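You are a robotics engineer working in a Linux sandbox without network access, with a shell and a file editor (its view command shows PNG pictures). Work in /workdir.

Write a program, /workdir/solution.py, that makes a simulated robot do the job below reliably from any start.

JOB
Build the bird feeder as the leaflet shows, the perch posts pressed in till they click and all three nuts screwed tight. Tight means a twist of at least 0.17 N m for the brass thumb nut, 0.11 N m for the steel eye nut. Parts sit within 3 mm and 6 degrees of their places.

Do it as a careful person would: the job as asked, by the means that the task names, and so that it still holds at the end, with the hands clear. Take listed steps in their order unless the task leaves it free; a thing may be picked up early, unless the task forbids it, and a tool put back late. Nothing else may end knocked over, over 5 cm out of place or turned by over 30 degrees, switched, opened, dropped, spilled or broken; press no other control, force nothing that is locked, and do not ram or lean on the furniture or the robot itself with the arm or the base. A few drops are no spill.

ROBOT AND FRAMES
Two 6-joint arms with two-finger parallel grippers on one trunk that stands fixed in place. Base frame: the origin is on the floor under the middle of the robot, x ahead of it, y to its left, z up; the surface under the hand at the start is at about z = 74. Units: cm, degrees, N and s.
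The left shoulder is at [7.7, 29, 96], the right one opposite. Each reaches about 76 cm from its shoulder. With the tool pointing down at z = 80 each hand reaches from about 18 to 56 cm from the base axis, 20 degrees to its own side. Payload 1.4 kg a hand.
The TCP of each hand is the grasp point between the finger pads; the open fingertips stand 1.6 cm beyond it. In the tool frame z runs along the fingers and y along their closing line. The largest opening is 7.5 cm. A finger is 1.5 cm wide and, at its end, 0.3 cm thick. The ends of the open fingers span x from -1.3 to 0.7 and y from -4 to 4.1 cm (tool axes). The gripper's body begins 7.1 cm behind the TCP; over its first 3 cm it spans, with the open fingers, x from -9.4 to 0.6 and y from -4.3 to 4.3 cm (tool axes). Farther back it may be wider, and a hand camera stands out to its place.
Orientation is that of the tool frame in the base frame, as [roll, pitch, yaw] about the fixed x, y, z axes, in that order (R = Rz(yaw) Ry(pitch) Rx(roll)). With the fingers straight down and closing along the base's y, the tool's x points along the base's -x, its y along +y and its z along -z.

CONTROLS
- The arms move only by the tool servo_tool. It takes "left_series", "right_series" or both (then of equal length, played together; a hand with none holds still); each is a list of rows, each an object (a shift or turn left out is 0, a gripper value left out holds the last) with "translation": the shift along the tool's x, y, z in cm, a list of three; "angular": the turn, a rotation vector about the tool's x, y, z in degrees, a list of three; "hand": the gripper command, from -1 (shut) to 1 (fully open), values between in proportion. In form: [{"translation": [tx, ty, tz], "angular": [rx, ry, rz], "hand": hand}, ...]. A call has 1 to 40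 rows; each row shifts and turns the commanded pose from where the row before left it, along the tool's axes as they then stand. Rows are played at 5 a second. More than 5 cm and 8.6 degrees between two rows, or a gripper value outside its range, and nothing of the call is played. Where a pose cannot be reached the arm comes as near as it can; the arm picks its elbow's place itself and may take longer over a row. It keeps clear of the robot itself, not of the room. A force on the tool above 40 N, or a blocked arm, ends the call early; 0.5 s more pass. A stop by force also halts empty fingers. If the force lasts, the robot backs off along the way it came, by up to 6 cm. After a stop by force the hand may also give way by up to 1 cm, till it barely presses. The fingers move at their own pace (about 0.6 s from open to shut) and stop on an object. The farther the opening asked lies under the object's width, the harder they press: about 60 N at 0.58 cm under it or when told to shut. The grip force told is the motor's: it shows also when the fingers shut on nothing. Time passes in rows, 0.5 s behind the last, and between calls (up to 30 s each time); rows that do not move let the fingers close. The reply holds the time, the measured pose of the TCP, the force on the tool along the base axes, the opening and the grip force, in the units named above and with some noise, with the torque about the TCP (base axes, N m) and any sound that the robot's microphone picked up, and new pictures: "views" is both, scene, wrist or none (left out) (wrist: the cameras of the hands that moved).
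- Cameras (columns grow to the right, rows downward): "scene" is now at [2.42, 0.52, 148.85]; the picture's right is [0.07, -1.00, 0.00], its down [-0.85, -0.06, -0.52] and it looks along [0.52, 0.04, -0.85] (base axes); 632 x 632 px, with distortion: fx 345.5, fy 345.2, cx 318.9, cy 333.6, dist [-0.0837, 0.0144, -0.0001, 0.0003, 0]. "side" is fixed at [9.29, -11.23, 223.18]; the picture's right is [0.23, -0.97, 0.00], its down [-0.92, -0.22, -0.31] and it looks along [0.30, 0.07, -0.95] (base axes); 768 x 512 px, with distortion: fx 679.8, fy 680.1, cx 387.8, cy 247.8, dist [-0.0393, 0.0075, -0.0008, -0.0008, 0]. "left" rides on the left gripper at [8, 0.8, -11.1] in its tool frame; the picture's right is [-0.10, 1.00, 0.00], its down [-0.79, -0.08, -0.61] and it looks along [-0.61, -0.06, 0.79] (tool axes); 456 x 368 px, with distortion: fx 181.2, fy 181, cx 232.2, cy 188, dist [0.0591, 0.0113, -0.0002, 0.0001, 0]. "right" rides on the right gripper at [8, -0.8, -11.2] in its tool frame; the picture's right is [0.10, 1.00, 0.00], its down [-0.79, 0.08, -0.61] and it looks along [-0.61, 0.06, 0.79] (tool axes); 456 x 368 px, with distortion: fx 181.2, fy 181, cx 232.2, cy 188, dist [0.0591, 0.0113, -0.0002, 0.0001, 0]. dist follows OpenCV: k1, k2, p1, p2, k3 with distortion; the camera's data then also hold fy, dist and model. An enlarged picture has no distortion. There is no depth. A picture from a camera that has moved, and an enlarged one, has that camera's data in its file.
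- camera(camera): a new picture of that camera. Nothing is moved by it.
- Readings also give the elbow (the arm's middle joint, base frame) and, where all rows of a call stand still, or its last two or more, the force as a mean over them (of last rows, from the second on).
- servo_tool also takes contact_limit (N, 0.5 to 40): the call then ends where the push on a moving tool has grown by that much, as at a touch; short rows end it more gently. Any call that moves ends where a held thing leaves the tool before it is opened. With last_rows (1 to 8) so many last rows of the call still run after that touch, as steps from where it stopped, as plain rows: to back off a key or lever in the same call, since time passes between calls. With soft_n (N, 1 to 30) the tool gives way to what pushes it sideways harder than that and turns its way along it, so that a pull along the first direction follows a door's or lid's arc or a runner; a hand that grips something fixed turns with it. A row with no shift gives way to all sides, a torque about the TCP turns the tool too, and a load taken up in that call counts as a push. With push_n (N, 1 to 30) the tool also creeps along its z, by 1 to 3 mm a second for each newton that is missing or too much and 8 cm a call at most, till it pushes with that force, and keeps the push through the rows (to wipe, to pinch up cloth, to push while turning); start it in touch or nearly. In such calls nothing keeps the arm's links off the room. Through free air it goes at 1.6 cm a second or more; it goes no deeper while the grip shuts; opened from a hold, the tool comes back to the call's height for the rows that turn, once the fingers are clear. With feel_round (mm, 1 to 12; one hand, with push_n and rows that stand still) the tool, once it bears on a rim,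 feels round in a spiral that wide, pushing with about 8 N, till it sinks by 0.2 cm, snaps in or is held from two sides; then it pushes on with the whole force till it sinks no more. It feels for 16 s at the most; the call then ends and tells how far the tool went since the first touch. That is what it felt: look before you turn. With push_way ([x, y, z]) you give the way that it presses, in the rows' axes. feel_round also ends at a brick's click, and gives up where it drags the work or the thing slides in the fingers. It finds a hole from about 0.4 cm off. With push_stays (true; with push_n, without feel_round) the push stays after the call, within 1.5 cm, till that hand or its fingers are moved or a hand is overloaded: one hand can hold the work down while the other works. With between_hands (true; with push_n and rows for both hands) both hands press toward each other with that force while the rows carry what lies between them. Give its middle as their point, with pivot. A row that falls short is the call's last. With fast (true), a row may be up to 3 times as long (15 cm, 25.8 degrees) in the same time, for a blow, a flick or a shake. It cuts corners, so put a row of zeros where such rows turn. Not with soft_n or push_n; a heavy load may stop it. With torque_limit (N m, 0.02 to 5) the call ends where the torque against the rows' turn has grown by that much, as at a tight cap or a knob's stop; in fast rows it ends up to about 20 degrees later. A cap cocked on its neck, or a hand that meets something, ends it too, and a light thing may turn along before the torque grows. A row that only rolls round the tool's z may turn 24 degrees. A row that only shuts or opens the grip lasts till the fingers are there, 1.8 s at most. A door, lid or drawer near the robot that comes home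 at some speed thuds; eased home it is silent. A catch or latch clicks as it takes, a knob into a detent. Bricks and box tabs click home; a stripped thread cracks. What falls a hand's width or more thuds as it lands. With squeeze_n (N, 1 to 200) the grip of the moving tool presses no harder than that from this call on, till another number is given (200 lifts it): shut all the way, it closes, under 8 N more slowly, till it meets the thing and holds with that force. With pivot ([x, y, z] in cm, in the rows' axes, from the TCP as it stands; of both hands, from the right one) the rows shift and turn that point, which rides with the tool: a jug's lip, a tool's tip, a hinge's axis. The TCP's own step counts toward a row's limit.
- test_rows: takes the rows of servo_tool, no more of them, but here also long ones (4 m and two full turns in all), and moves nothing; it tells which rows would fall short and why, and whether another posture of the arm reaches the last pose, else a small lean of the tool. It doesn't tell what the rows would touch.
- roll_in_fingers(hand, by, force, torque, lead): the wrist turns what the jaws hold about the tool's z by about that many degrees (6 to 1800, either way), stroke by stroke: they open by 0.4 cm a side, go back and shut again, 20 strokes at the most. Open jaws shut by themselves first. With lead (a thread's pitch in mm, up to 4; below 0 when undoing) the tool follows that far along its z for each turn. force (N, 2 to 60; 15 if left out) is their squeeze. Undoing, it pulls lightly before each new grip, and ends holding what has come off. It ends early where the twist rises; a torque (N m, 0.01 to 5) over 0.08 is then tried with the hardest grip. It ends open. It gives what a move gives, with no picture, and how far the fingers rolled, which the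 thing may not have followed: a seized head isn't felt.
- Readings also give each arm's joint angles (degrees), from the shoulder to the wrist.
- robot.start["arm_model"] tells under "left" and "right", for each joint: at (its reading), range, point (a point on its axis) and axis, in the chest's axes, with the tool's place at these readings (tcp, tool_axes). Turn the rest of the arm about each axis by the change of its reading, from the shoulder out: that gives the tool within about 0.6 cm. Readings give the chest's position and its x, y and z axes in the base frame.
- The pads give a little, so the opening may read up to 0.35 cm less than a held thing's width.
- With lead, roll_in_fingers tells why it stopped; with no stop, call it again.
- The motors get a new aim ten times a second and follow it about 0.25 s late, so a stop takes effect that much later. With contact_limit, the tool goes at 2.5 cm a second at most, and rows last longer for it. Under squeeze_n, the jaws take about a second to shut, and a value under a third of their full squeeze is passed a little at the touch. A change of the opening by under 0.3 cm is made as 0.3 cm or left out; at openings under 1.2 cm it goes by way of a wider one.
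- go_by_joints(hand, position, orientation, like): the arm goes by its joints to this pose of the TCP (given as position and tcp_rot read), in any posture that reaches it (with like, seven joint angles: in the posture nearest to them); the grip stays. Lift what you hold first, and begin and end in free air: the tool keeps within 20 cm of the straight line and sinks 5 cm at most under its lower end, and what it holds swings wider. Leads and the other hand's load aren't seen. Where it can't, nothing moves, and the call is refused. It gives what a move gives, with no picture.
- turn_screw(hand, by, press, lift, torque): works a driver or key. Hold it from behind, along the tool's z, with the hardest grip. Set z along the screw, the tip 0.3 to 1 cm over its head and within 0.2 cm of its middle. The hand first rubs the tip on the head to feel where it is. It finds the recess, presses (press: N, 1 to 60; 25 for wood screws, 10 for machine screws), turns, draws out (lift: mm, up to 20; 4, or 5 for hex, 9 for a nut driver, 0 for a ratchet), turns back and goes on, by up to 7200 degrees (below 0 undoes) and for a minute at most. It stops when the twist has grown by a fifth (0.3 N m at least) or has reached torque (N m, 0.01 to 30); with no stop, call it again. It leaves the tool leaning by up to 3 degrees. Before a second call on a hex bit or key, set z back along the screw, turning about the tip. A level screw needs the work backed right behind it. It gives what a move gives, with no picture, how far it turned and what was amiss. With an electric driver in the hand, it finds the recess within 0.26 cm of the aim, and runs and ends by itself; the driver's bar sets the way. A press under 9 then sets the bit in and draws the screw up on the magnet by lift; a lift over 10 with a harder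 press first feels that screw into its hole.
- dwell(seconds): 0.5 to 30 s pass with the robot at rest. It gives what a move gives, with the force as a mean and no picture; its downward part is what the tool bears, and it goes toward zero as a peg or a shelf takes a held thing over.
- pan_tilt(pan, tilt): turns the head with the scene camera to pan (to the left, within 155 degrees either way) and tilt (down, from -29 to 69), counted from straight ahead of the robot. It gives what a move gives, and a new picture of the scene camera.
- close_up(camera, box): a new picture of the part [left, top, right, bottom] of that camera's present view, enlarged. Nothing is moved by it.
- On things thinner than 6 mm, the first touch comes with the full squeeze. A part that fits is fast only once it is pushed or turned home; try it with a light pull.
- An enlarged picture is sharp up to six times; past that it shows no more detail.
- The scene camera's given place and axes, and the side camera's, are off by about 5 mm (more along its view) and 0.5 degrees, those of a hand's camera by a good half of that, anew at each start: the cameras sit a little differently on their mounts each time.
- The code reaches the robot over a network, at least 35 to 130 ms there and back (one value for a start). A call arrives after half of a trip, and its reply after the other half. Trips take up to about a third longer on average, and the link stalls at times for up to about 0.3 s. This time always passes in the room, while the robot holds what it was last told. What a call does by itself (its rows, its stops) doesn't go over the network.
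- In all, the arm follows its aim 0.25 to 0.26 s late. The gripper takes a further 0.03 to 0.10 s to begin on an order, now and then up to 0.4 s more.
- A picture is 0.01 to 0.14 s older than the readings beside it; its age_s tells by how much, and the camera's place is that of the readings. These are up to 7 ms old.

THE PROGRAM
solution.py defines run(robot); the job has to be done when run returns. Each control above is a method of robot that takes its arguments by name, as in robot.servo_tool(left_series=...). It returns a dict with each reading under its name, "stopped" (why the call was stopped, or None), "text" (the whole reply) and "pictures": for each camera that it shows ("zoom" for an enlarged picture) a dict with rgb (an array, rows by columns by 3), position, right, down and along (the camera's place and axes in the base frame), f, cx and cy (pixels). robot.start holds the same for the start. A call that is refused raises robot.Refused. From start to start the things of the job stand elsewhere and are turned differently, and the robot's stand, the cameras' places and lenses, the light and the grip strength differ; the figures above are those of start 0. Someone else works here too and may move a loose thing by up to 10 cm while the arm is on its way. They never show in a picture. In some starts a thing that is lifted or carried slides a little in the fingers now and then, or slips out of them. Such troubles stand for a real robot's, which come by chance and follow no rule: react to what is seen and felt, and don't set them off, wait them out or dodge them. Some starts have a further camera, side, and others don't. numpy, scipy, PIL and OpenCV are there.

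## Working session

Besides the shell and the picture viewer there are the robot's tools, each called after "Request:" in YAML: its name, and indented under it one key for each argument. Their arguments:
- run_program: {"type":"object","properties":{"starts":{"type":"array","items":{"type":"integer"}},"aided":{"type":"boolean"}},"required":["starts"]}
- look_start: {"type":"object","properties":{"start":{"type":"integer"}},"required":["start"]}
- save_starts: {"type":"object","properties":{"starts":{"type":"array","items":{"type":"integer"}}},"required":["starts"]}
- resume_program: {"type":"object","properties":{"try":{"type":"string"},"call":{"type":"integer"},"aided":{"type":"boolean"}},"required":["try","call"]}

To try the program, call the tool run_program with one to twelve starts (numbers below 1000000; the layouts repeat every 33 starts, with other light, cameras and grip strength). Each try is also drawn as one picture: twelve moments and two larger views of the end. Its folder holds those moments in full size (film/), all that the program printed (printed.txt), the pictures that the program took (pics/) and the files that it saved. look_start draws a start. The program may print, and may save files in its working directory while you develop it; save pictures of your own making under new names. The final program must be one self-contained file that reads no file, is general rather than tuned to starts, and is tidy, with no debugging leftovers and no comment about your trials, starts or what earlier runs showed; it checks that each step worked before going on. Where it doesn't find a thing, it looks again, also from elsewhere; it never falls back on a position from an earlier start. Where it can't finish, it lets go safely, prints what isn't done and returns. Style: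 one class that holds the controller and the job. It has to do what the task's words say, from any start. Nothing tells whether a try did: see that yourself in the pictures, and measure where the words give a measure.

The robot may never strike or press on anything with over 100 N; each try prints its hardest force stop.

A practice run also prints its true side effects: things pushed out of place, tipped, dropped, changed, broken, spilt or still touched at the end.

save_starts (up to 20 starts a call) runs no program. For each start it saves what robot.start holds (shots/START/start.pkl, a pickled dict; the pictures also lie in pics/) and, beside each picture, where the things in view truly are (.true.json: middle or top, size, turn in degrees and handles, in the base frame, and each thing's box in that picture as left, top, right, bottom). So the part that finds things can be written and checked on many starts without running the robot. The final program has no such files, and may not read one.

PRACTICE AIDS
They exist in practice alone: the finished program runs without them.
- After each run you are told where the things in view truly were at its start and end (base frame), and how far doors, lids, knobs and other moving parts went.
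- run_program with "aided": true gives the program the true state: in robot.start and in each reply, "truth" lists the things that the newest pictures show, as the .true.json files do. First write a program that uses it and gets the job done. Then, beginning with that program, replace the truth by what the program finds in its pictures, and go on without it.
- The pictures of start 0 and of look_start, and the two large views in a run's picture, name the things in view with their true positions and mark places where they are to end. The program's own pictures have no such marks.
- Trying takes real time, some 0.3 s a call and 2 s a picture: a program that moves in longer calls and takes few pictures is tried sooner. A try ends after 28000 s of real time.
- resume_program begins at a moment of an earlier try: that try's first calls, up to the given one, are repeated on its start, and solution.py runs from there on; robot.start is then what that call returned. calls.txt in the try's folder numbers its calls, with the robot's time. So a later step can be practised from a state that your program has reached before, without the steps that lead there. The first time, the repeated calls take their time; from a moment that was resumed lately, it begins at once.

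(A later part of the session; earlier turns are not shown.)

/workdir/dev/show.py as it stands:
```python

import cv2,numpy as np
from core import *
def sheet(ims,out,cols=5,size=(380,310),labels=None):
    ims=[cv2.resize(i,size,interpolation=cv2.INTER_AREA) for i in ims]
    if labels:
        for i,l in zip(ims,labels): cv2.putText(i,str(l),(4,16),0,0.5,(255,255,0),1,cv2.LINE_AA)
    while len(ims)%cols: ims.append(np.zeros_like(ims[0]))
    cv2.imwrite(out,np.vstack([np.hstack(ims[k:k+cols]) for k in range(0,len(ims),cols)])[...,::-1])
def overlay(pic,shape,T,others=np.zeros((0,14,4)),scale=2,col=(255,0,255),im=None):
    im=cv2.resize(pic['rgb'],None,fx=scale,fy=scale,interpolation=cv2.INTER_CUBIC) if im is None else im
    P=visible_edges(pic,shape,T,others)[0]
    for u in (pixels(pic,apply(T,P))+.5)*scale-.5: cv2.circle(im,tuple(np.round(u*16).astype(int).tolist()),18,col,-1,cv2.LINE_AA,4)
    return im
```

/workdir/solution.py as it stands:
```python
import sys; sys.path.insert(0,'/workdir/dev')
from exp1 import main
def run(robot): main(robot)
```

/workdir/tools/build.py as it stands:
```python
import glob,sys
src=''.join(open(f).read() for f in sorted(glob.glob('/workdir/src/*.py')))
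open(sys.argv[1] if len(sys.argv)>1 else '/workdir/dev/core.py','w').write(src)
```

```bash
cd /workdir; cat tmp/det2.py; cat tools/mk.py; cat dev/rig.py
```

```text
import sys,pickle,time,json; sys.path.insert(0,'/workdir/dev')
from core import *
from show import *
from aid import NAMES
class Fake:
    def __init__(s,st):
        s.L=pickle.load(open(f'/workdir/runs/005_start{st}/log.pkl','rb'))
        s.start=pickle.load(open(f'/workdir/shots/{st}/start.pkl','rb')); s.n=0
        p=s.L[0]['pic']; K=np.array([[p['f'],0,p['cx']],[0,p['f'],p['cy']],[0,0,1]])
        w=dict(p,rgb=cv2.undistort(p['rgb'],K,p['dist']),camera='scene'); del w['dist']
        s.M=mosaic(w,[e['pic'] for e in s.L[1:7]]); s.p=p; s.K=K
    def close_up(s,camera,box):
        s.n+=1
        c=cv2.undistortPoints(np.array([[box[0],box[1]],[box[2],box[3]],[box[0],box[3]],[box[2],box[1]]],float)[:,None],s.K,s.p['dist'])[:,0]
        lo,hi=c.min(0),c.max(0); f=min(632/(hi-lo).max(),1300); k=f/s.M['f']; cx,cy=-lo*f
        A=np.array([[k,0,cx-k*s.M['cx']],[0,k,cy-k*s.M['cy']]])
        out=dict(s.p,rgb=cv2.warpAffine(s.M['rgb'],A,tuple(int(v) for v in (hi-lo)*f),flags=cv2.INTER_CUBIC),f=f,cx=cx,cy=cy); del out['dist']
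        return dict(pictures=dict(zoom=out))
ims=[]
for st in map(int,sys.argv[2:]):
    R=Fake(st); b=FeederBuilder(R); t0=time.time()
    if sys.argv[1]=='v': b.note=print
    b.lens['scene']=R.p; b.enter('scene',camera_pose(R.p),spread((.5,.5,.9),.5))
    for h in SIDE: b.angles[h]=np.array([-95.,-25,115,80,90,0])
    M=b.survey(); b.learn_table(M); b.search(M,THINGS)
    print(st,'time %.1f zooms %d missing'%(time.time()-t0,R.n),[n for n in THINGS if n not in b.things])
    errs=[]
    for t in json.load(open('/workdir/tmp/truth20.json'))[str(st)]:
        k=NAMES.get(t['name'],'post'); c=[np.linalg.norm(apply(b.pose(n),b.shape(n)['middle'])-t['centre']) for n in b.things if kind(n)==k]
        errs.append('%s %.1f'%(k,min(c+[99])))
    print('  ',[e for e in errs if float(e.split()[1])>0.9])
    im=M['rgb'].copy(); view=inv(b.pose('scene'))
    for n in b.things: overlay(M,b.shape(n),view@b.pose(n),b.screens(M,n),1,im=im)
    ims.append(im)
sheet(ims,'/workdir/tmp/a.png',2 if len(ims)>1 else 1,(950,700) if len(ims)>1 else (1500,1100))
#!/usr/bin/env python3
"""mk.py RUN CALL 'body' -> writes a dev solution.py"""
import sys,subprocess,textwrap
snap='' if sys.argv[1]=='-' else ",'/workdir/runs/%s/snap%04d.pkl'"%(sys.argv[1],int(sys.argv[2]))
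open('/workdir/solution.py','w').write('''import sys; sys.path.insert(0,'/workdir/dev')
from rig import *
def run(robot):
    b=boot(robot%s)
    def do(*names):
        for n in names:
            while n not in b.seat:
                m=b.plan(n); print(say(m)); b.carry_out(m); b.snap(n)
    try:
%s
    except Exception: print(traceback.format_exc())
'''%(snap,textwrap.indent(sys.argv[3],' '*8)))
subprocess.run(['python3','/workdir/tools/build.py'],cwd='/workdir')
"""dev wrapper: logging, pictures, snapshots for resume"""
from core import *
import core,sys,pickle,time,os,traceback,glob
from show import overlay
np.set_printoptions(suppress=True,linewidth=200,precision=2)
class Proxy:
    def __init__(s,robot,n=0): s.r=robot; s.n=n; s.start=robot.start; s.Refused=robot.Refused; s.t=robot.start['t']; s.log=open('moves.txt','w',buffering=1); s.w={}; s.w0=time.time()
    def __getattr__(s,k):
        def f(**a):
            w=time.time(); out=getattr(s.r,k)(**a); w=time.time()-w; s.w[k]=s.w.get(k,0)+w; s.n+=1; s.t=out.get('t',s.t)
            if k not in('close_up','test_rows'):
                hs=[h for h in SIDE if h+'_series' in a or a.get('hand')==h]
                s.log.write('%d %.1f (%.1f) %s %s rows%s %s\n'%(s.n,s.t,w,k,{x:v for x,v in a.items() if 'series' not in x},[len(a.get(h+'_series',[])) for h in hs],' '.join('%s p%s F%s M%s w%s f%s'%(h[0],out[h+'_position'],out[h+'_force'],out[h+'_ft_torque'],out[h+'_width'],out[h+'_finger_force']) for h in hs))+''.join('    '+l+'\n' for l in said(out)))
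            return out
        return f
def said(r): return [l for l in r['text'].split('\n') if l and not l.startswith(('left_','right_','chest','head','t:')) and 'joints allow' not in l and 'stops so far' not in l]
class Dev(FeederBuilder):
    k=0; keep=True; most=12; tries=4
    def note(s,*w):
        if w[0]=='fit':
            _,n,p,f=w; s.k+=1
            print('   [%d] %s %s s%.2f n%d part%.2f moved%.2f odd%.0f'%(s.k,p['camera'],n,f['score'],f['count'],f['part'],f['moved'],f.get('odd',0)))
            if s.keep:
                im=p.get('im'); p['im']=overlay(p,s.shape(n),f['pose'],s.screens(p,n),1.5,(255,0,255) if f['score']>0.38 else (255,0,0),im); p.setdefault('k',s.k)
                cv2.imwrite('f%04d.jpg'%p['k'],p['im'][...,::-1])
                if n in s.things and (s.parent[n] in SIDE or s.keep=='all'): pickle.dump(dict(pic={k:p[k] for k in('rgb','f','cx','cy','camera')},view=s.pose(s.eye(p['camera'])),poses={m:s.pose(m) for m in s.things+list(SIDE)},width=dict(s.width),name=n),open('f%04d.pkl'%p['k'],'wb'))
        elif w[0]=='around':
            _,p,sh,f,ap=w; s.k+=1; print('   [%d] %s ALL s%.2f n%d part0.00 moved%.2f odd%.0f'%(s.k,p['camera'],f['score'],f['count'],ap[0],f.get('odd',0)))
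            if s.keep: p['im']=overlay(p,sh,f['pose'],NOTHING,1.5,(0,255,255)); p.setdefault('k',s.k); cv2.imwrite('f%04d.jpg'%p['k'],p['im'][...,::-1])
        elif w[0]=='snap': s.snap(w[1:])
        elif w[0]=='move': print('#%d %.0fs'%(s.robot.n,s.robot.t),say(w[1]))
        elif w[0]=='setback': print('#%d %.0fs SETBACK'%(s.robot.n,s.robot.t),w[1],[(f.name,f.lineno) for f in traceback.extract_tb(w[1].__traceback__)[1:]] if isinstance(w[1],Trouble) else traceback.format_exc()); s.bad=getattr(s,'bad',0)+1; s.snap('setback'); assert s.bad<s.most and s.setbacks<s.tries,'enough'
        elif w[0]=='offsets':
            if str(w[1])!=getattr(s,'lastoff',''): print('      off',w[1])
            s.lastoff=str(w[1])
        elif w[0]=='hunted':
            M=w[1]; im=M['rgb'].copy(); view=inv(s.pose(s.eye(M['camera'])))
            for n in s.things: overlay(M,s.shape(n),view@s.pose(n),s.screens(M,n),1,im=im)
            cv2.imwrite('hunt%d.jpg'%s.robot.n,im[...,::-1]); print('hunted; missing',[n for n in THINGS if n not in s.things])
        elif w[0]=='survey':
            M=w[1]; im=M['rgb'].copy(); view=inv(s.pose('scene'))
            for n in s.things: overlay(M,s.shape(n),view@s.pose(n),s.screens(M,n),1,im=im)
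            cv2.imwrite('survey%d.jpg'%s.robot.n,cv2.resize(im[im.shape[0]//4:im.shape[0]*4//5],None,fx=.6,fy=.6,interpolation=cv2.INTER_AREA)[...,::-1]); print('missing',[n for n in THINGS if n not in s.things])
        else: print('#%d %.0fs'%(s.robot.n,s.robot.t),*[said({'text':x}) if isinstance(x,str) and '\n' in x else x for x in w])
    def snap(s,tag=''):
        d={k:v for k,v in s.__dict__.items() if k!='robot'}
        d['lens']={c:{k:v for k,v in p.items() if k in('rgb','f','cx','cy','dist')} for c,p in s.lens.items()}; d['reply']={k:v for k,v in s.reply.items() if k!='pictures'}
        pickle.dump(d,open('snap%04d.pkl'%s.robot.n,'wb')); print('SNAP',s.robot.n,tag,'t=%.0f wall %.0f cpu %.0f'%(s.robot.t,time.time()-s.robot.w0,time.process_time()),{k:int(v) for k,v in s.robot.w.items()})
def boot(robot,snap=None):
    sys.stdout=open('out.txt','w',buffering=1)
    if snap is None: return Dev(Proxy(robot))
    b=Dev.__new__(Dev); b.__dict__.update(pickle.load(open(snap,'rb'))); b.robot=Proxy(robot,int(snap[-8:-4])); b.__dict__.setdefault('adrift',set()); b.__dict__.setdefault('mirages',[]); return b
def say(m): return None if m is None else 'MOVE %s %s %s cost %.1f w%.1f tilt %.0f slant %.0f to %s grasp at %s'%(m['name'],m['hand'],'fit' if m['goal']['fits'] else 'table',m['cost'],m['width'],180-tilt(m['target']@m['grasp']),apart(m['grasp'],m['reach'])[1],m['target'][:3,3],m['grasp'][:3,3])
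```

```bash
cd /workdir; sed -i "s/return dict(pictures=dict(zoom=out))/return dict(pictures=dict(zoom=out),text='')/" tmp/det2.py; python3 tools/build.py; nproc; (time python3 tmp/det2.py q 0 1 2 3 4 5) 2>&1 | tail -20
```

```text
2
0 time 5.7 zooms 31 missing []
   ['floor 7.6']
1 time 5.5 zooms 32 missing ['wedge', 'post 4']
   ['floor 7.7', 'wedge 99.0', 'post 27.7']
2 time 6.0 zooms 32 missing []
   ['floor 7.6']
3 time 6.2 zooms 32 missing ['post 3', 'post 4']
   ['floor 7.7', 'post 1.0']
4 time 5.7 zooms 31 missing []
   ['floor 7.6']
5 time 6.3 zooms 32 missing []
   ['floor 7.7', 'rail 1.0', 'roof 1.0', 'post 1.0']

real	0m37.736s
user	0m57.951s
sys	0m0.798s
```

```bash
cd /workdir; cat src/00_head.py src/10_shapes.py
```

```text
"""Builds the bird feeder of the leaflet with two arms.

Every part has an edge model that is fitted to enlarged pictures.  One Kalman filter joins these
fits: it holds the poses of the parts and cameras and the errors of both arms' readings.  A planner
picks hand, grip and path for each part, and each step is checked by sight and touch.
Lengths are in cm, forces in N; angles are in degrees, but radians inside six-vectors.
"""
import collections
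import contextlib
import itertools

import cv2
import numpy as np
from scipy.spatial import ConvexHull
from scipy.spatial.transform import Rotation

TABLE = 74.0
SIDE = {'left': 1, 'right': -1}
OTHER = {'left': 'right', 'right': 'left'}
JOINT_LOW = np.array([-148.0, -88, 2, -88, 2, -118])
JOINT_HIGH = np.array([173.0, 118, 175, 88, 178, 118])
UP = np.array([0.0, 0, 1])
DEG = np.pi / 180


# ---------------------------------------------------------------- poses

def unit(v):
    v = np.asarray(v, float)
    return v / (np.linalg.norm(v, axis=-1, keepdims=True) + 1e-12)


def shift(x=0.0, y=0.0, z=0.0):
    T = np.eye(4)
    T[:3, 3] = x, y, z
    return T


def turn(axis, degrees):
    """Pose, or array of poses, turned about the axis 0, 1 or 2."""
    a = np.asarray(degrees, float) * DEG
    T = np.zeros(a.shape + (4, 4))
    i, j = (axis + 1) % 3, (axis + 2) % 3
    T[..., axis, axis] = T[..., 3, 3] = 1
    T[..., i, i] = T[..., j, j] = np.cos(a)
    T[..., j, i] = np.sin(a)
    T[..., i, j] = -np.sin(a)
    return T


def frame(R, p):
    T = np.eye(4)
    T[:3, :3], T[:3, 3] = R, p
    return T


def inv(T):
    return np.linalg.inv(T)


def apply(T, P):
    return np.asarray(P, float) @ T[:3, :3].T + T[:3, 3]


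def step(d):
    """The pose that a six-vector (shift, rotation vector) stands for."""
    return frame(cv2.Rodrigues(np.array(d[3:], float))[0], d[:3])


def delta(A, B):
    """The six-vector from pose A to pose B, in A's axes."""
    D = inv(A) @ B
    return np.r_[D[:3, 3], Rotation.from_matrix(D[:3, :3]).as_rotvec()]


def apart(A, B):
    """Distance and angle between two poses."""
    d = delta(A, B)
    return np.linalg.norm(d[:3]), np.linalg.norm(d[3:]) / DEG


def adjoint(T):
    R = T[:3, :3]
    return np.block([[R, np.cross(T[:3, 3], R.T).T], [np.zeros((3, 3)), R]])


def spread(place, angle):
    """Covariance of a six-vector from its standard deviations (one or three each)."""
    return np.diag(np.r_[np.ones(3) * place, np.ones(3) * angle * DEG] ** 2)


def level_spread(T, middle, place, yaw, height=0.04, lean=0.3):
    """Covariance, in its own axes, of a thing at T that may slide and turn on a level surface."""
    A = adjoint(frame(T[:3, :3].T, middle))
    return A @ spread((place, place, height), (lean, lean, yaw)) @ A.T


def heading(v):
    return np.arctan2(v[1], v[0]) / DEG


def tilt(T):
    return np.arccos(np.clip(T[2, 2], -1, 1)) / DEG


def straight(A, B, length=4.0, angle=7.0):
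    """Poses on the straight way from A (left out) to B."""
    far, turned = apart(A, B)
    n = max(1, int(np.ceil(max(far / length, turned / angle))))
    d = delta(A, B)
    return [A @ step(d * k / n) for k in range(1, n + 1)]


def nearest_on(line, T):
    """The pose on a line of poses that is nearest to T."""
    dense = [line[0]] + [P for A, B in zip(line, line[1:]) for P in straight(A, B, 0.02, 0.3)]
    return min(dense, key=lambda P: np.linalg.norm(P[:3, 3] - T[:3, 3]) + np.linalg.norm(P[:3, :3] - T[:3, :3]))


def rows(start, way):
    """The servo's rows that lead through some poses."""
    steps = [delta(A, B) for A, B in zip([start] + list(way), way)]
    return [dict(translation=d[:3].tolist(), angular=(d[3:] / DEG).tolist()) for d in steps]


# ---------------------------------------------------------------- the arm

def links(hand, q):
    """Frames of an arm's six links and of its tool, for one set of joint angles or many."""
    q, s = np.asarray(q, float), SIDE[hand]
    F = [shift(6, 30 * s, 96) @ turn(2, -s * q[..., 0])]
    F.append(F[-1] @ shift(2, 0, 0) @ turn(1, q[..., 1]))
    F.append(F[-1] @ shift(0, 0, 26.4) @ turn(1, q[..., 2]))
    F.append(F[-1] @ shift(-6, 0, 24.5) @ turn(1, q[..., 3]))
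    F.append(F[-1] @ shift(0, 0, 7.4) @ turn(0, s * (90 - q[..., 4])))
    F.append(F[-1] @ turn(2, -s * q[..., 5]))
    F.append(F[-1] @ shift(4.39, 0, 16.63))
    return F


def joint_angles(hand, T):
    """Joint angles for one tool pose or many; nan beyond the arm's length."""
    s = SIDE[hand]
    wrist = (T @ [-4.39, 0, -16.63, 1])[..., :3] - [6, 30 * s, 96]
    swing = np.arctan2(wrist[..., 1], wrist[..., 0])
    local = turn(2, -swing / DEG) @ T
    pitch = (np.arctan2(local[..., 0, 2], local[..., 2, 2]) + 1) % (2 * np.pi) - 1
    side = np.arcsin(np.clip(-local[..., 1, 2], -1, 1))
    out = np.hypot(wrist[..., 0], wrist[..., 1]) - 2 - 7.4 * np.sin(pitch)
    high = wrist[..., 2] - 7.4 * np.cos(pitch)
    upper, fore = 26.4, np.hypot(24.5, 6)
    cosine = (out ** 2 + high ** 2 - upper ** 2 - fore ** 2) / (2 * upper * fore)
    bend = np.arccos(np.where(np.abs(cosine) <= 1, cosine, np.nan))
    shoulder = np.arctan2(out, high) - np.arctan2(fore * np.sin(bend), upper + fore * np.cos(bend))
    elbow = bend + np.arctan2(6, 24.5)
    rest = turn(0, -side / DEG) @ turn(1, -pitch / DEG) @ local
    roll = np.arctan2(rest[..., 1, 0], rest[..., 0, 0])
    return np.stack([-s * swing, shoulder, elbow, pitch - shoulder - elbow,
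                     np.pi / 2 - s * side, -s * roll], -1) / DEG


def joint_room(q):
    """Degrees left to the nearest joint stop or to the stretched elbow; negative beyond them."""
    low = np.maximum(JOINT_LOW, [-148, -88, 22, -88, 15, -118])
    high = np.minimum(JOINT_HIGH, [173, 118, 165, 88, 165, 118])
    return np.nan_to_num(np.minimum(q - low, high - q).min(-1), nan=-99)


def wrist_reach(q):
    """How far the wrist lies out from the shoulder's upright axis."""
    upper, fore, hand = (np.cumsum(q[..., 1:4], -1) * DEG).T
    return 2 + 26.4 * np.sin(upper) + 24.5 * np.sin(fore) - 6 * np.cos(fore) + 7.4 * np.sin(hand)


def joint_twists(hand, F):
    """What one degree of each joint does, as columns of six-vectors in the base frame."""
    s = SIDE[hand]
    axes = [-s * F[0][:3, 2], F[1][:3, 1], F[2][:3, 1], F[3][:3, 1], -s * F[4][:3, 0], -s * F[5][:3, 2]]
    return np.array([np.r_[np.cross(f[:3, 3], a), a] for f, a in zip(F, axes)]).T * DEG


def joint_loads(hand, F):
    """Torque of the arm's own weight on each joint, N m."""
    twists, load = joint_twists(hand, F) / DEG, np.zeros(6)
    for link, middle, mass in ((1, (0, 0, 13), 1.3), (2, (-4, 0, 12), 0.9), (3, (0, 0, 5), 0.45),
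                               (4, (0, 0, 2), 0.4), (5, (0, 0, 6), 0.7)):
        weight = -0.0981 * mass * UP
        load[:link + 1] += (np.r_[weight, np.cross(apply(F[link], middle), weight)] @ twists)[:link + 1]
    return load


# ---------------------------------------------------------------- shapes
# A shape has edges, which pictures are fitted to, and convex solids, which hide and block things.
# An edge sample is: point, tangent, the normals of its two faces, and a radius if it is instead
# the axis of a round body, whose outline then lies that far to one side.

def circle(radius, centre=(0, 0), corners=24):
    a = np.arange(corners) * 2 * np.pi / corners
    return np.c_[np.cos(a), np.sin(a)] * radius + centre


def rectangle(a, b, radius=0.0, centre=(0, 0)):
    corners = []
    for k, (sx, sy) in enumerate(((1, 1), (-1, 1), (-1, -1), (1, -1))):
        for t in (90 * k + np.linspace(0, 90, 4 if radius else 1)) * DEG:
            corners.append([sx * (a - radius) + radius * np.cos(t), sy * (b - radius) + radius * np.sin(t)])
    return np.array(corners) + centre


def extrude(outline, low, high):
    return np.array([[*p, z] for p in outline for z in (low, high)], float)


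def box(x, y, z):
    return np.array(list(itertools.product(x, y, z)), float)


def hull(points, count=14):
    """The main planes round some points, as rows (outward normal, offset)."""
    H = ConvexHull(points)
    a, b, c = points[H.simplices.T]
    planes = []
    for e in H.equations[np.argsort(-np.linalg.norm(np.cross(b - a, c - a), axis=1))]:
        if not any(e[:3] @ p[:3] > 0.97 for p in planes):
            planes.append(np.r_[e[:3], -(points @ e[:3]).max()])
    return np.array((planes + [planes[0]] * count)[:count])


def moved_solids(T, solids, grow=0.0):
    normals = solids[..., :3] @ T[:3, :3].T
    return np.concatenate([normals, (solids[..., 3] - normals @ T[:3, 3] - grow)[..., None]], -1)


def line(a, b, face1, face2, gap, radius=0.0):
    a, b = np.asarray(a, float), np.asarray(b, float)
    n = max(1, int(round(np.linalg.norm(b - a) / gap)))
    return [np.r_[a + (b - a) * t, unit(b - a), unit(face1), unit(face2), radius] for t in (np.arange(n) + 0.5) / n]


def rim(outline, z, gap, up=1, hole=False):
    """The edge round a top face (a bottom face with up = -1) or round a hole in it."""
    return [e for a, b in zip(outline, np.roll(outline, -1, 0))
            for e in line([*a, z], [*b, z], up * UP, np.array([b[1] - a[1], a[0] - b[0], 0]) * (-1 if hole else 1), gap)]


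def prism(outline, low, high, gap, bottom=True):
    outline = np.asarray(outline, float)
    sides = np.roll(outline, -1, 0) - outline
    faces = unit(np.c_[sides[:, 1], -sides[:, 0], np.zeros(len(sides))])
    edges = rim(outline, high, gap) + (rim(outline, low, gap, -1) if bottom else [])
    for k, p in enumerate(outline):
        if faces[k] @ faces[k - 1] < 0.85:
            edges += line([*p, low], [*p, high], faces[k - 1], faces[k], min(gap, (high - low) / 14))
    return edges


def tube(a, b, radius, gap):
    return line(a, b, np.zeros(3), np.zeros(3), gap, radius) + line(a, b, np.zeros(3), np.zeros(3), gap, -radius)


def moved_edges(T, edges):
    E = np.array(edges)
    return list(np.c_[apply(T, E[:, :3]), (E[:, 3:12].reshape(-1, 3) @ T[:3, :3].T).reshape(-1, 9), E[:, 12]])


def scenery(placed):
    """Many shapes, each given with its pose, as one."""
    return dict(edges=np.vstack([moved_edges(T, shape['edges'][::3]) for T, shape in placed]), shrink=0, colour=None,
                solids=np.concatenate([moved_solids(T, shape['solids'], -shape['shrink']) for T, shape in placed]))


def make_shape(edges, solids, colour=None, shrink=0.06):
    """Solids are given by their corners; they hide their own edges only from `shrink` inside on."""
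    solids = [np.asarray(s, float) for s in solids]
    edges = np.array(edges)
    corners = np.vstack(solids)
    return dict(edges=edges, solids=np.array([hull(s) for s in solids]), pieces=solids, corners=corners, colour=colour,
                shrink=shrink, middle=(corners.min(0) + corners.max(0)) / 2, size=np.ptp(corners, axis=0),
                bounds=np.array([box(*zip(s.min(0), s.max(0))) for s in solids]))


ALONG_X = frame([[0, 0, 1], [1, 0, 0], [0, 1, 0]], np.zeros(3))   # turns a y-z profile into a bar along x


def floor_shape(top=1.7, rod=7.4):
    z = top - 0.07
    edges = prism(rectangle(15, 9.5, 1.2), 0, top, 0.5) + rim(rectangle(5.81, 2.08), z, 0.5, hole=True)
    for s in (1, -1):
        for hole in (rectangle(5.81, 2.12, 0, (0, 4.9 * s)), rectangle(0.98, 4.57, 0, (rod * s, 0)),
                     circle(2.18, (11.8 * s, 0)), circle(0.52, (10 * s, 8.2), 12), circle(0.52, (10 * s, -8.2), 12)):
            edges += rim(hole, z, 0.5, hole=True)
    return make_shape(edges, [extrude(rectangle(15, 9.5, 1.2), 0, top)], 'wood', 0.15)


def pan_shape(a=5.7, b=1.98, high=1.8, corner=0.42):
    walls = [box((-a, a), (s * b, s * (b - 0.1)), (0, high)) for s in (1, -1)]
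    walls += [box((s * a, s * (a - 0.1)), (-b, b), (0, high)) for s in (1, -1)]
    return make_shape(prism(rectangle(a, b, corner), 0, high, 0.3),
                      walls + [box((-a, a), (-b, b), (0, 0.12))], 'steel', 0.03)


def wedge_shape(a=5.7, b=1.97, side=1.74, high=3.6):
    profile = [(-b, 0), (b, 0), (b, side), (0, high), (-b, side)]
    return make_shape(moved_edges(ALONG_X, prism(profile, -a, a, 0.3)),
                      [apply(ALONG_X, extrude(profile, -a, a))], 'pale')


def lathe(profile, gap, corners):
    """Edges of a round body from its profile (radius, z), which runs upward with the body on its left."""
    profile, edges = np.array(profile, float), []
    sides = unit(np.diff(profile, axis=0))
    faces = sides[:, ::-1] * [1, -1]
    for (r, low), (R, high) in zip(profile[:-1], profile[1:]):
        if r == R:
            edges += tube((0, 0, low), (0, 0, high), r, gap)
    for (r, z), before, after in zip(profile[1:-1], faces[:-1], faces[1:]):
        if before[0] * after[1] - before[1] * after[0] > 0.6:
            edges += [np.r_[r * c, z, -c[1], c[0], 0, before[0] * c, before[1], after[0] * c, after[1], 0]
                      for c in circle(1, corners=corners)]
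    return edges


def drums(*pieces):
    return [extrude(circle(r, corners=12), low, high) for r, low, high in pieces]


def post_shape(foot=0.495, body=0.797, pin=0.395, low=0.76, high=2.77, top=4.05, bevel=0.06):
    profile = [(0, 0), (foot - bevel, 0), (foot, bevel), (foot, low), (body, low), (body, high), (pin, high),
               (pin, top - bevel), (pin - bevel, top), (0, top)]
    return make_shape(lathe(profile, 0.12, 20), drums((foot, 0, low), (body, low, high), (pin, high, top)), 'green')


def rod_shape(radius=0.3, thread=14.97, top=16.9, bevel=0.11):
    profile = [(0, thread), (radius, thread), (radius, top - bevel), (radius - bevel, top), (0, top)]
    return make_shape(lathe(profile, 0.08, 12), drums((radius, 1.7, top)), 'steel', 0.08)


def cup_shape(foot=2.06, outer=2.41, inner=2.1, low=1.0, ledge=1.7, high=3.0):
    edges = lathe([(0, 0), (foot, 0), (foot, low), (outer, ledge), (outer, high), (0, high)], 0.15, 48)
    return make_shape(edges + rim(circle(inner, corners=36), high, 1, hole=True),
                      drums((foot, 0, ledge), (outer, ledge, high)), 'blue', 0.1)


def thumb_shape(hub=0.9, outer=1.23, low=0.48, high=1.38, hole=0.33):
    edges = lathe([(0, 0), (hub, 0), (hub, low), (outer, low), (outer, high), (0, high)], 0.15, 36)
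    return make_shape(edges + rim(circle(hole, corners=16), high, 1, hole=True),
                      drums((hub, 0, low), (outer, low, high)), 'brass')


def eye_shape(collar=1.0, high=1.11, centre=2.69, ring=1.28, wire=0.33, hole=0.33):
    points = np.insert(circle(ring, (0, centre)), 1, 0, 1)
    edges = lathe([(0, 0), (collar, 0), (collar, high), (0, high)], 0.15, 28) + rim(circle(hole, corners=10), 0, 1, -1, True)
    for a, b in zip(points, np.roll(points, -1, 0)):
        edges += tube(a, b, wire, 1)
    ball = wire * np.vstack([np.eye(3), -np.eye(3), unit(box((-1, 1), (-1, 1), (-1, 1)))])
    solids = [np.vstack([points[k] + ball, points[(k + 3) % 24] + ball]) for k in range(0, 24, 3)]
    return make_shape(edges, solids + drums((collar, 0, high)), 'steel', 0.1)


def strip_shape(a, b, high, corner, holes, radius, colour, stud=None, sunk=0.07):
    """A flat bar with holes along it and perhaps a stud (radius, top) in its middle."""
    edges, solids = prism(rectangle(a, b, corner), 0, high, 0.3), [extrude(rectangle(a, b, corner), 0, high)]
    for x in holes:
        edges += rim(circle(radius, (x, 0), 16), high - sunk, 0.2, hole=True)
    if stud:
        edges += tube((0, 0, high), (0, 0, stud[1]), stud[0], 0.2)
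        solids.append(extrude(circle(stud[0], corners=8), high, stud[1]))
    return make_shape(edges, solids, colour, 0.1)


def rail_shape(a=11.3, b=0.9, high=0.97, corner=0.4, hole=10.0, radius=0.45):
    return strip_shape(a, b, high, corner, (hole, -hole), radius, 'pale')


def bar_shape(a=9.0, b=0.99, high=0.79, corner=0.4, hole=7.4, radius=0.365, stud=0.29, top=1.6):
    return strip_shape(a, b, high, corner, (hole, -hole), radius, 'steel', (stud, top))


def holder_shape(a=8.0, b=1.7, high=1.38, corner=0.4, pitch=4.2, radius=0.585):
    return strip_shape(a, b, high, corner, pitch * np.array([-1.5, -0.5, 0.5, 1.5]), radius, 'drab')


def end_shape(a=0.895, b=4.47, eave=10.42, high=12.5, ridge=1.18, groove=3.39, wide=0.21, deep=0.54, stop=3.0, bore=0.355):
    """Its two grooves face +x."""
    profile = [(-b, 0), (b, 0), (b, eave), (ridge, high), (-ridge, high), (-b, eave)]
    edges = moved_edges(ALONG_X, prism(profile, -a, a, 0.4)) + rim(circle(bore, corners=12), high - 0.05, 0.2, hole=True)
    for y, s in itertools.product((groove, -groove), (1, -1)):
        lip, slope = y + s * wide, (high - eave) / (b - ridge)
        mouth = (a, lip, eave + slope * (b - abs(lip)))
        edges += line((a, lip, stop), mouth, (1, 0, 0), (0, -s, 0), 0.4)
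        edges += line(mouth, np.add(mouth, (-deep, 0, 0)), (0, slope * np.sign(y), 1), (0, -s, 0), 0.14)
    return make_shape(edges, [apply(ALONG_X, extrude(profile, -a, a))], 'wood', 0.1)


def pane_shape(a=6.9, b=0.15, high=7.6):
    return make_shape(prism(rectangle(a, b), 0, high, 0.3), [box((-a, a), (-b, b), (0, high))], 'glass', 0.04)


def roof_shape(a=10.5, b=7.2, ridge=1.2, top=5.5, under=3.7, thick=0.79, hole=7.4, radius=0.36):
    beam = [(-ridge, under), (ridge, under), (ridge, top), (-ridge, top)]
    slope = np.array([(ridge, under), (b, 0), (b, thick), (ridge, under + thick)])
    edges, solids = prism(beam, -a, a, 0.4), [extrude(beam, -a, a)]
    for profile in (slope, slope[::-1] * [-1, 1]):
        edges += prism(profile, -a, a, 0.5)
        solids.append(extrude(profile, -a, a))
    edges = moved_edges(ALONG_X, edges)
    for x in (hole, -hole):
        edges += rim(circle(radius, (x, 0), 16), top - 0.05, 0.2, hole=True)
    return make_shape(edges, [apply(ALONG_X, s) for s in solids], 'green', 0.08)


def rack_shape(a=12.46, b=5.41, high=1.98, corner=0.58, x=10.6, thick=0.96, long=4.57, y=2.8, slit=0.19, span=7.07):
    edges = prism(rectangle(a, b, corner), 0, high, 0.4)
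    for s in (1, -1):
        for slot in (rectangle(thick, long, 0, (s * x, 0)), rectangle(span, slit, 0, (0, s * y))):
            edges += rim(slot, high - 0.03, 0.4, hole=True)
    return make_shape(edges, [extrude(rectangle(a, b, corner), 0, high)], 'drab', 0.1)


def leaflet_shape(a=21.1, slant=30.3, lean=32):
    """The leaflet on its stand; it faces -x and its lower edge lies on the y axis."""
    sheet = turn(1, lean) @ ALONG_X
    edges = rim(rectangle(a, slant / 2, 0, (0, slant / 2)), 0, 0.6, -1)
    corners = apply(sheet, box((-a, a), (0, slant), (0,)))
    return make_shape(moved_edges(sheet, edges), [np.vstack([corners, corners * [1, 1, 0]])], 'paper', 0.3)


SHAPES = dict(floor=floor_shape(), pan=pan_shape(), wedge=wedge_shape(), post=post_shape(), rail=rail_shape(),
              cup=cup_shape(), end=end_shape(), pane=pane_shape(), roof=roof_shape(), bar=bar_shape(),
              thumb=thumb_shape(), eye=eye_shape(), rack=rack_shape(), holder=holder_shape(), leaflet=leaflet_shape(),
              rod=rod_shape())
ROUND = ('post', 'cup', 'thumb', 'rod')
NUTS = ('thumb', 'eye')
for _kind, _shape in SHAPES.items():
    _shape['headings'] = 1 if _kind in ROUND else dict(end=360, leaflet=70).get(_kind, 180)

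# The ways in which a kind can rest, as turns about its x and y; the first is how it is laid out.
RESTS = dict(pan=[(0, 0), (180, 0), (90, 0)], wedge=[(0, 0), (137, 0), (90, 0)], post=[(90, 0), (0, 0), (180, 0)],
             rail=[(0, 0), (90, 0)], cup=[(0, 0), (180, 0), (90, 0)], pane=[(0, 0), (90, 0)],
             end=[(0, 0), (0, 90), (0, -90), (90, 0)], roof=[(0, 0), (142, 0)], bar=[(0, 0), (131, 0), (90, 0)],
             thumb=[(0, 0), (180, 0), (90, 0)], eye=[(101, 0), (0, 0)])

# Mean and spread of each material's tones, counted from the table's.
COLOURS = dict(wood=((-0.15, 0.85, 0.0), (0.45, 0.25, 0.11)), pale=((0.05, 0.36, 0.05), (0.45, 0.16, 0.08)),
               brass=((0.1, 0.9, 0.28), (0.5, 0.35, 0.13)), drab=((-0.35, 0.2, 0.0), (0.5, 0.12, 0.06)),
               green=((-0.4, -0.1, 0.48), (0.45, 0.16, 0.2)), blue=((-0.5, -0.9, 0.0), (0.5, 0.35, 0.15)),
               glass=((0.0, -0.22, 0.07), (0.4, 0.14, 0.07)), steel=((0.15, -0.1, 0.0), (0.6, 0.13, 0.07)),
               paper=((0.2, -0.05, 0.0), (0.4, 0.15, 0.08)))


def kind(name):
    return name.split()[0]


def rests(name):
    """The poses of a thing that rests on z = 0 with its middle over the origin."""
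    shape, poses = SHAPES[kind(name)], []
    for roll, pitch in RESTS.get(kind(name), [(0, 0)]):
        T = turn(1, pitch) @ turn(0, roll) @ shift(*-shape['middle'])
        poses.append(shift(0, 0, -apply(T, shape['corners'])[:, 2].min()) @ T)
    return poses
```

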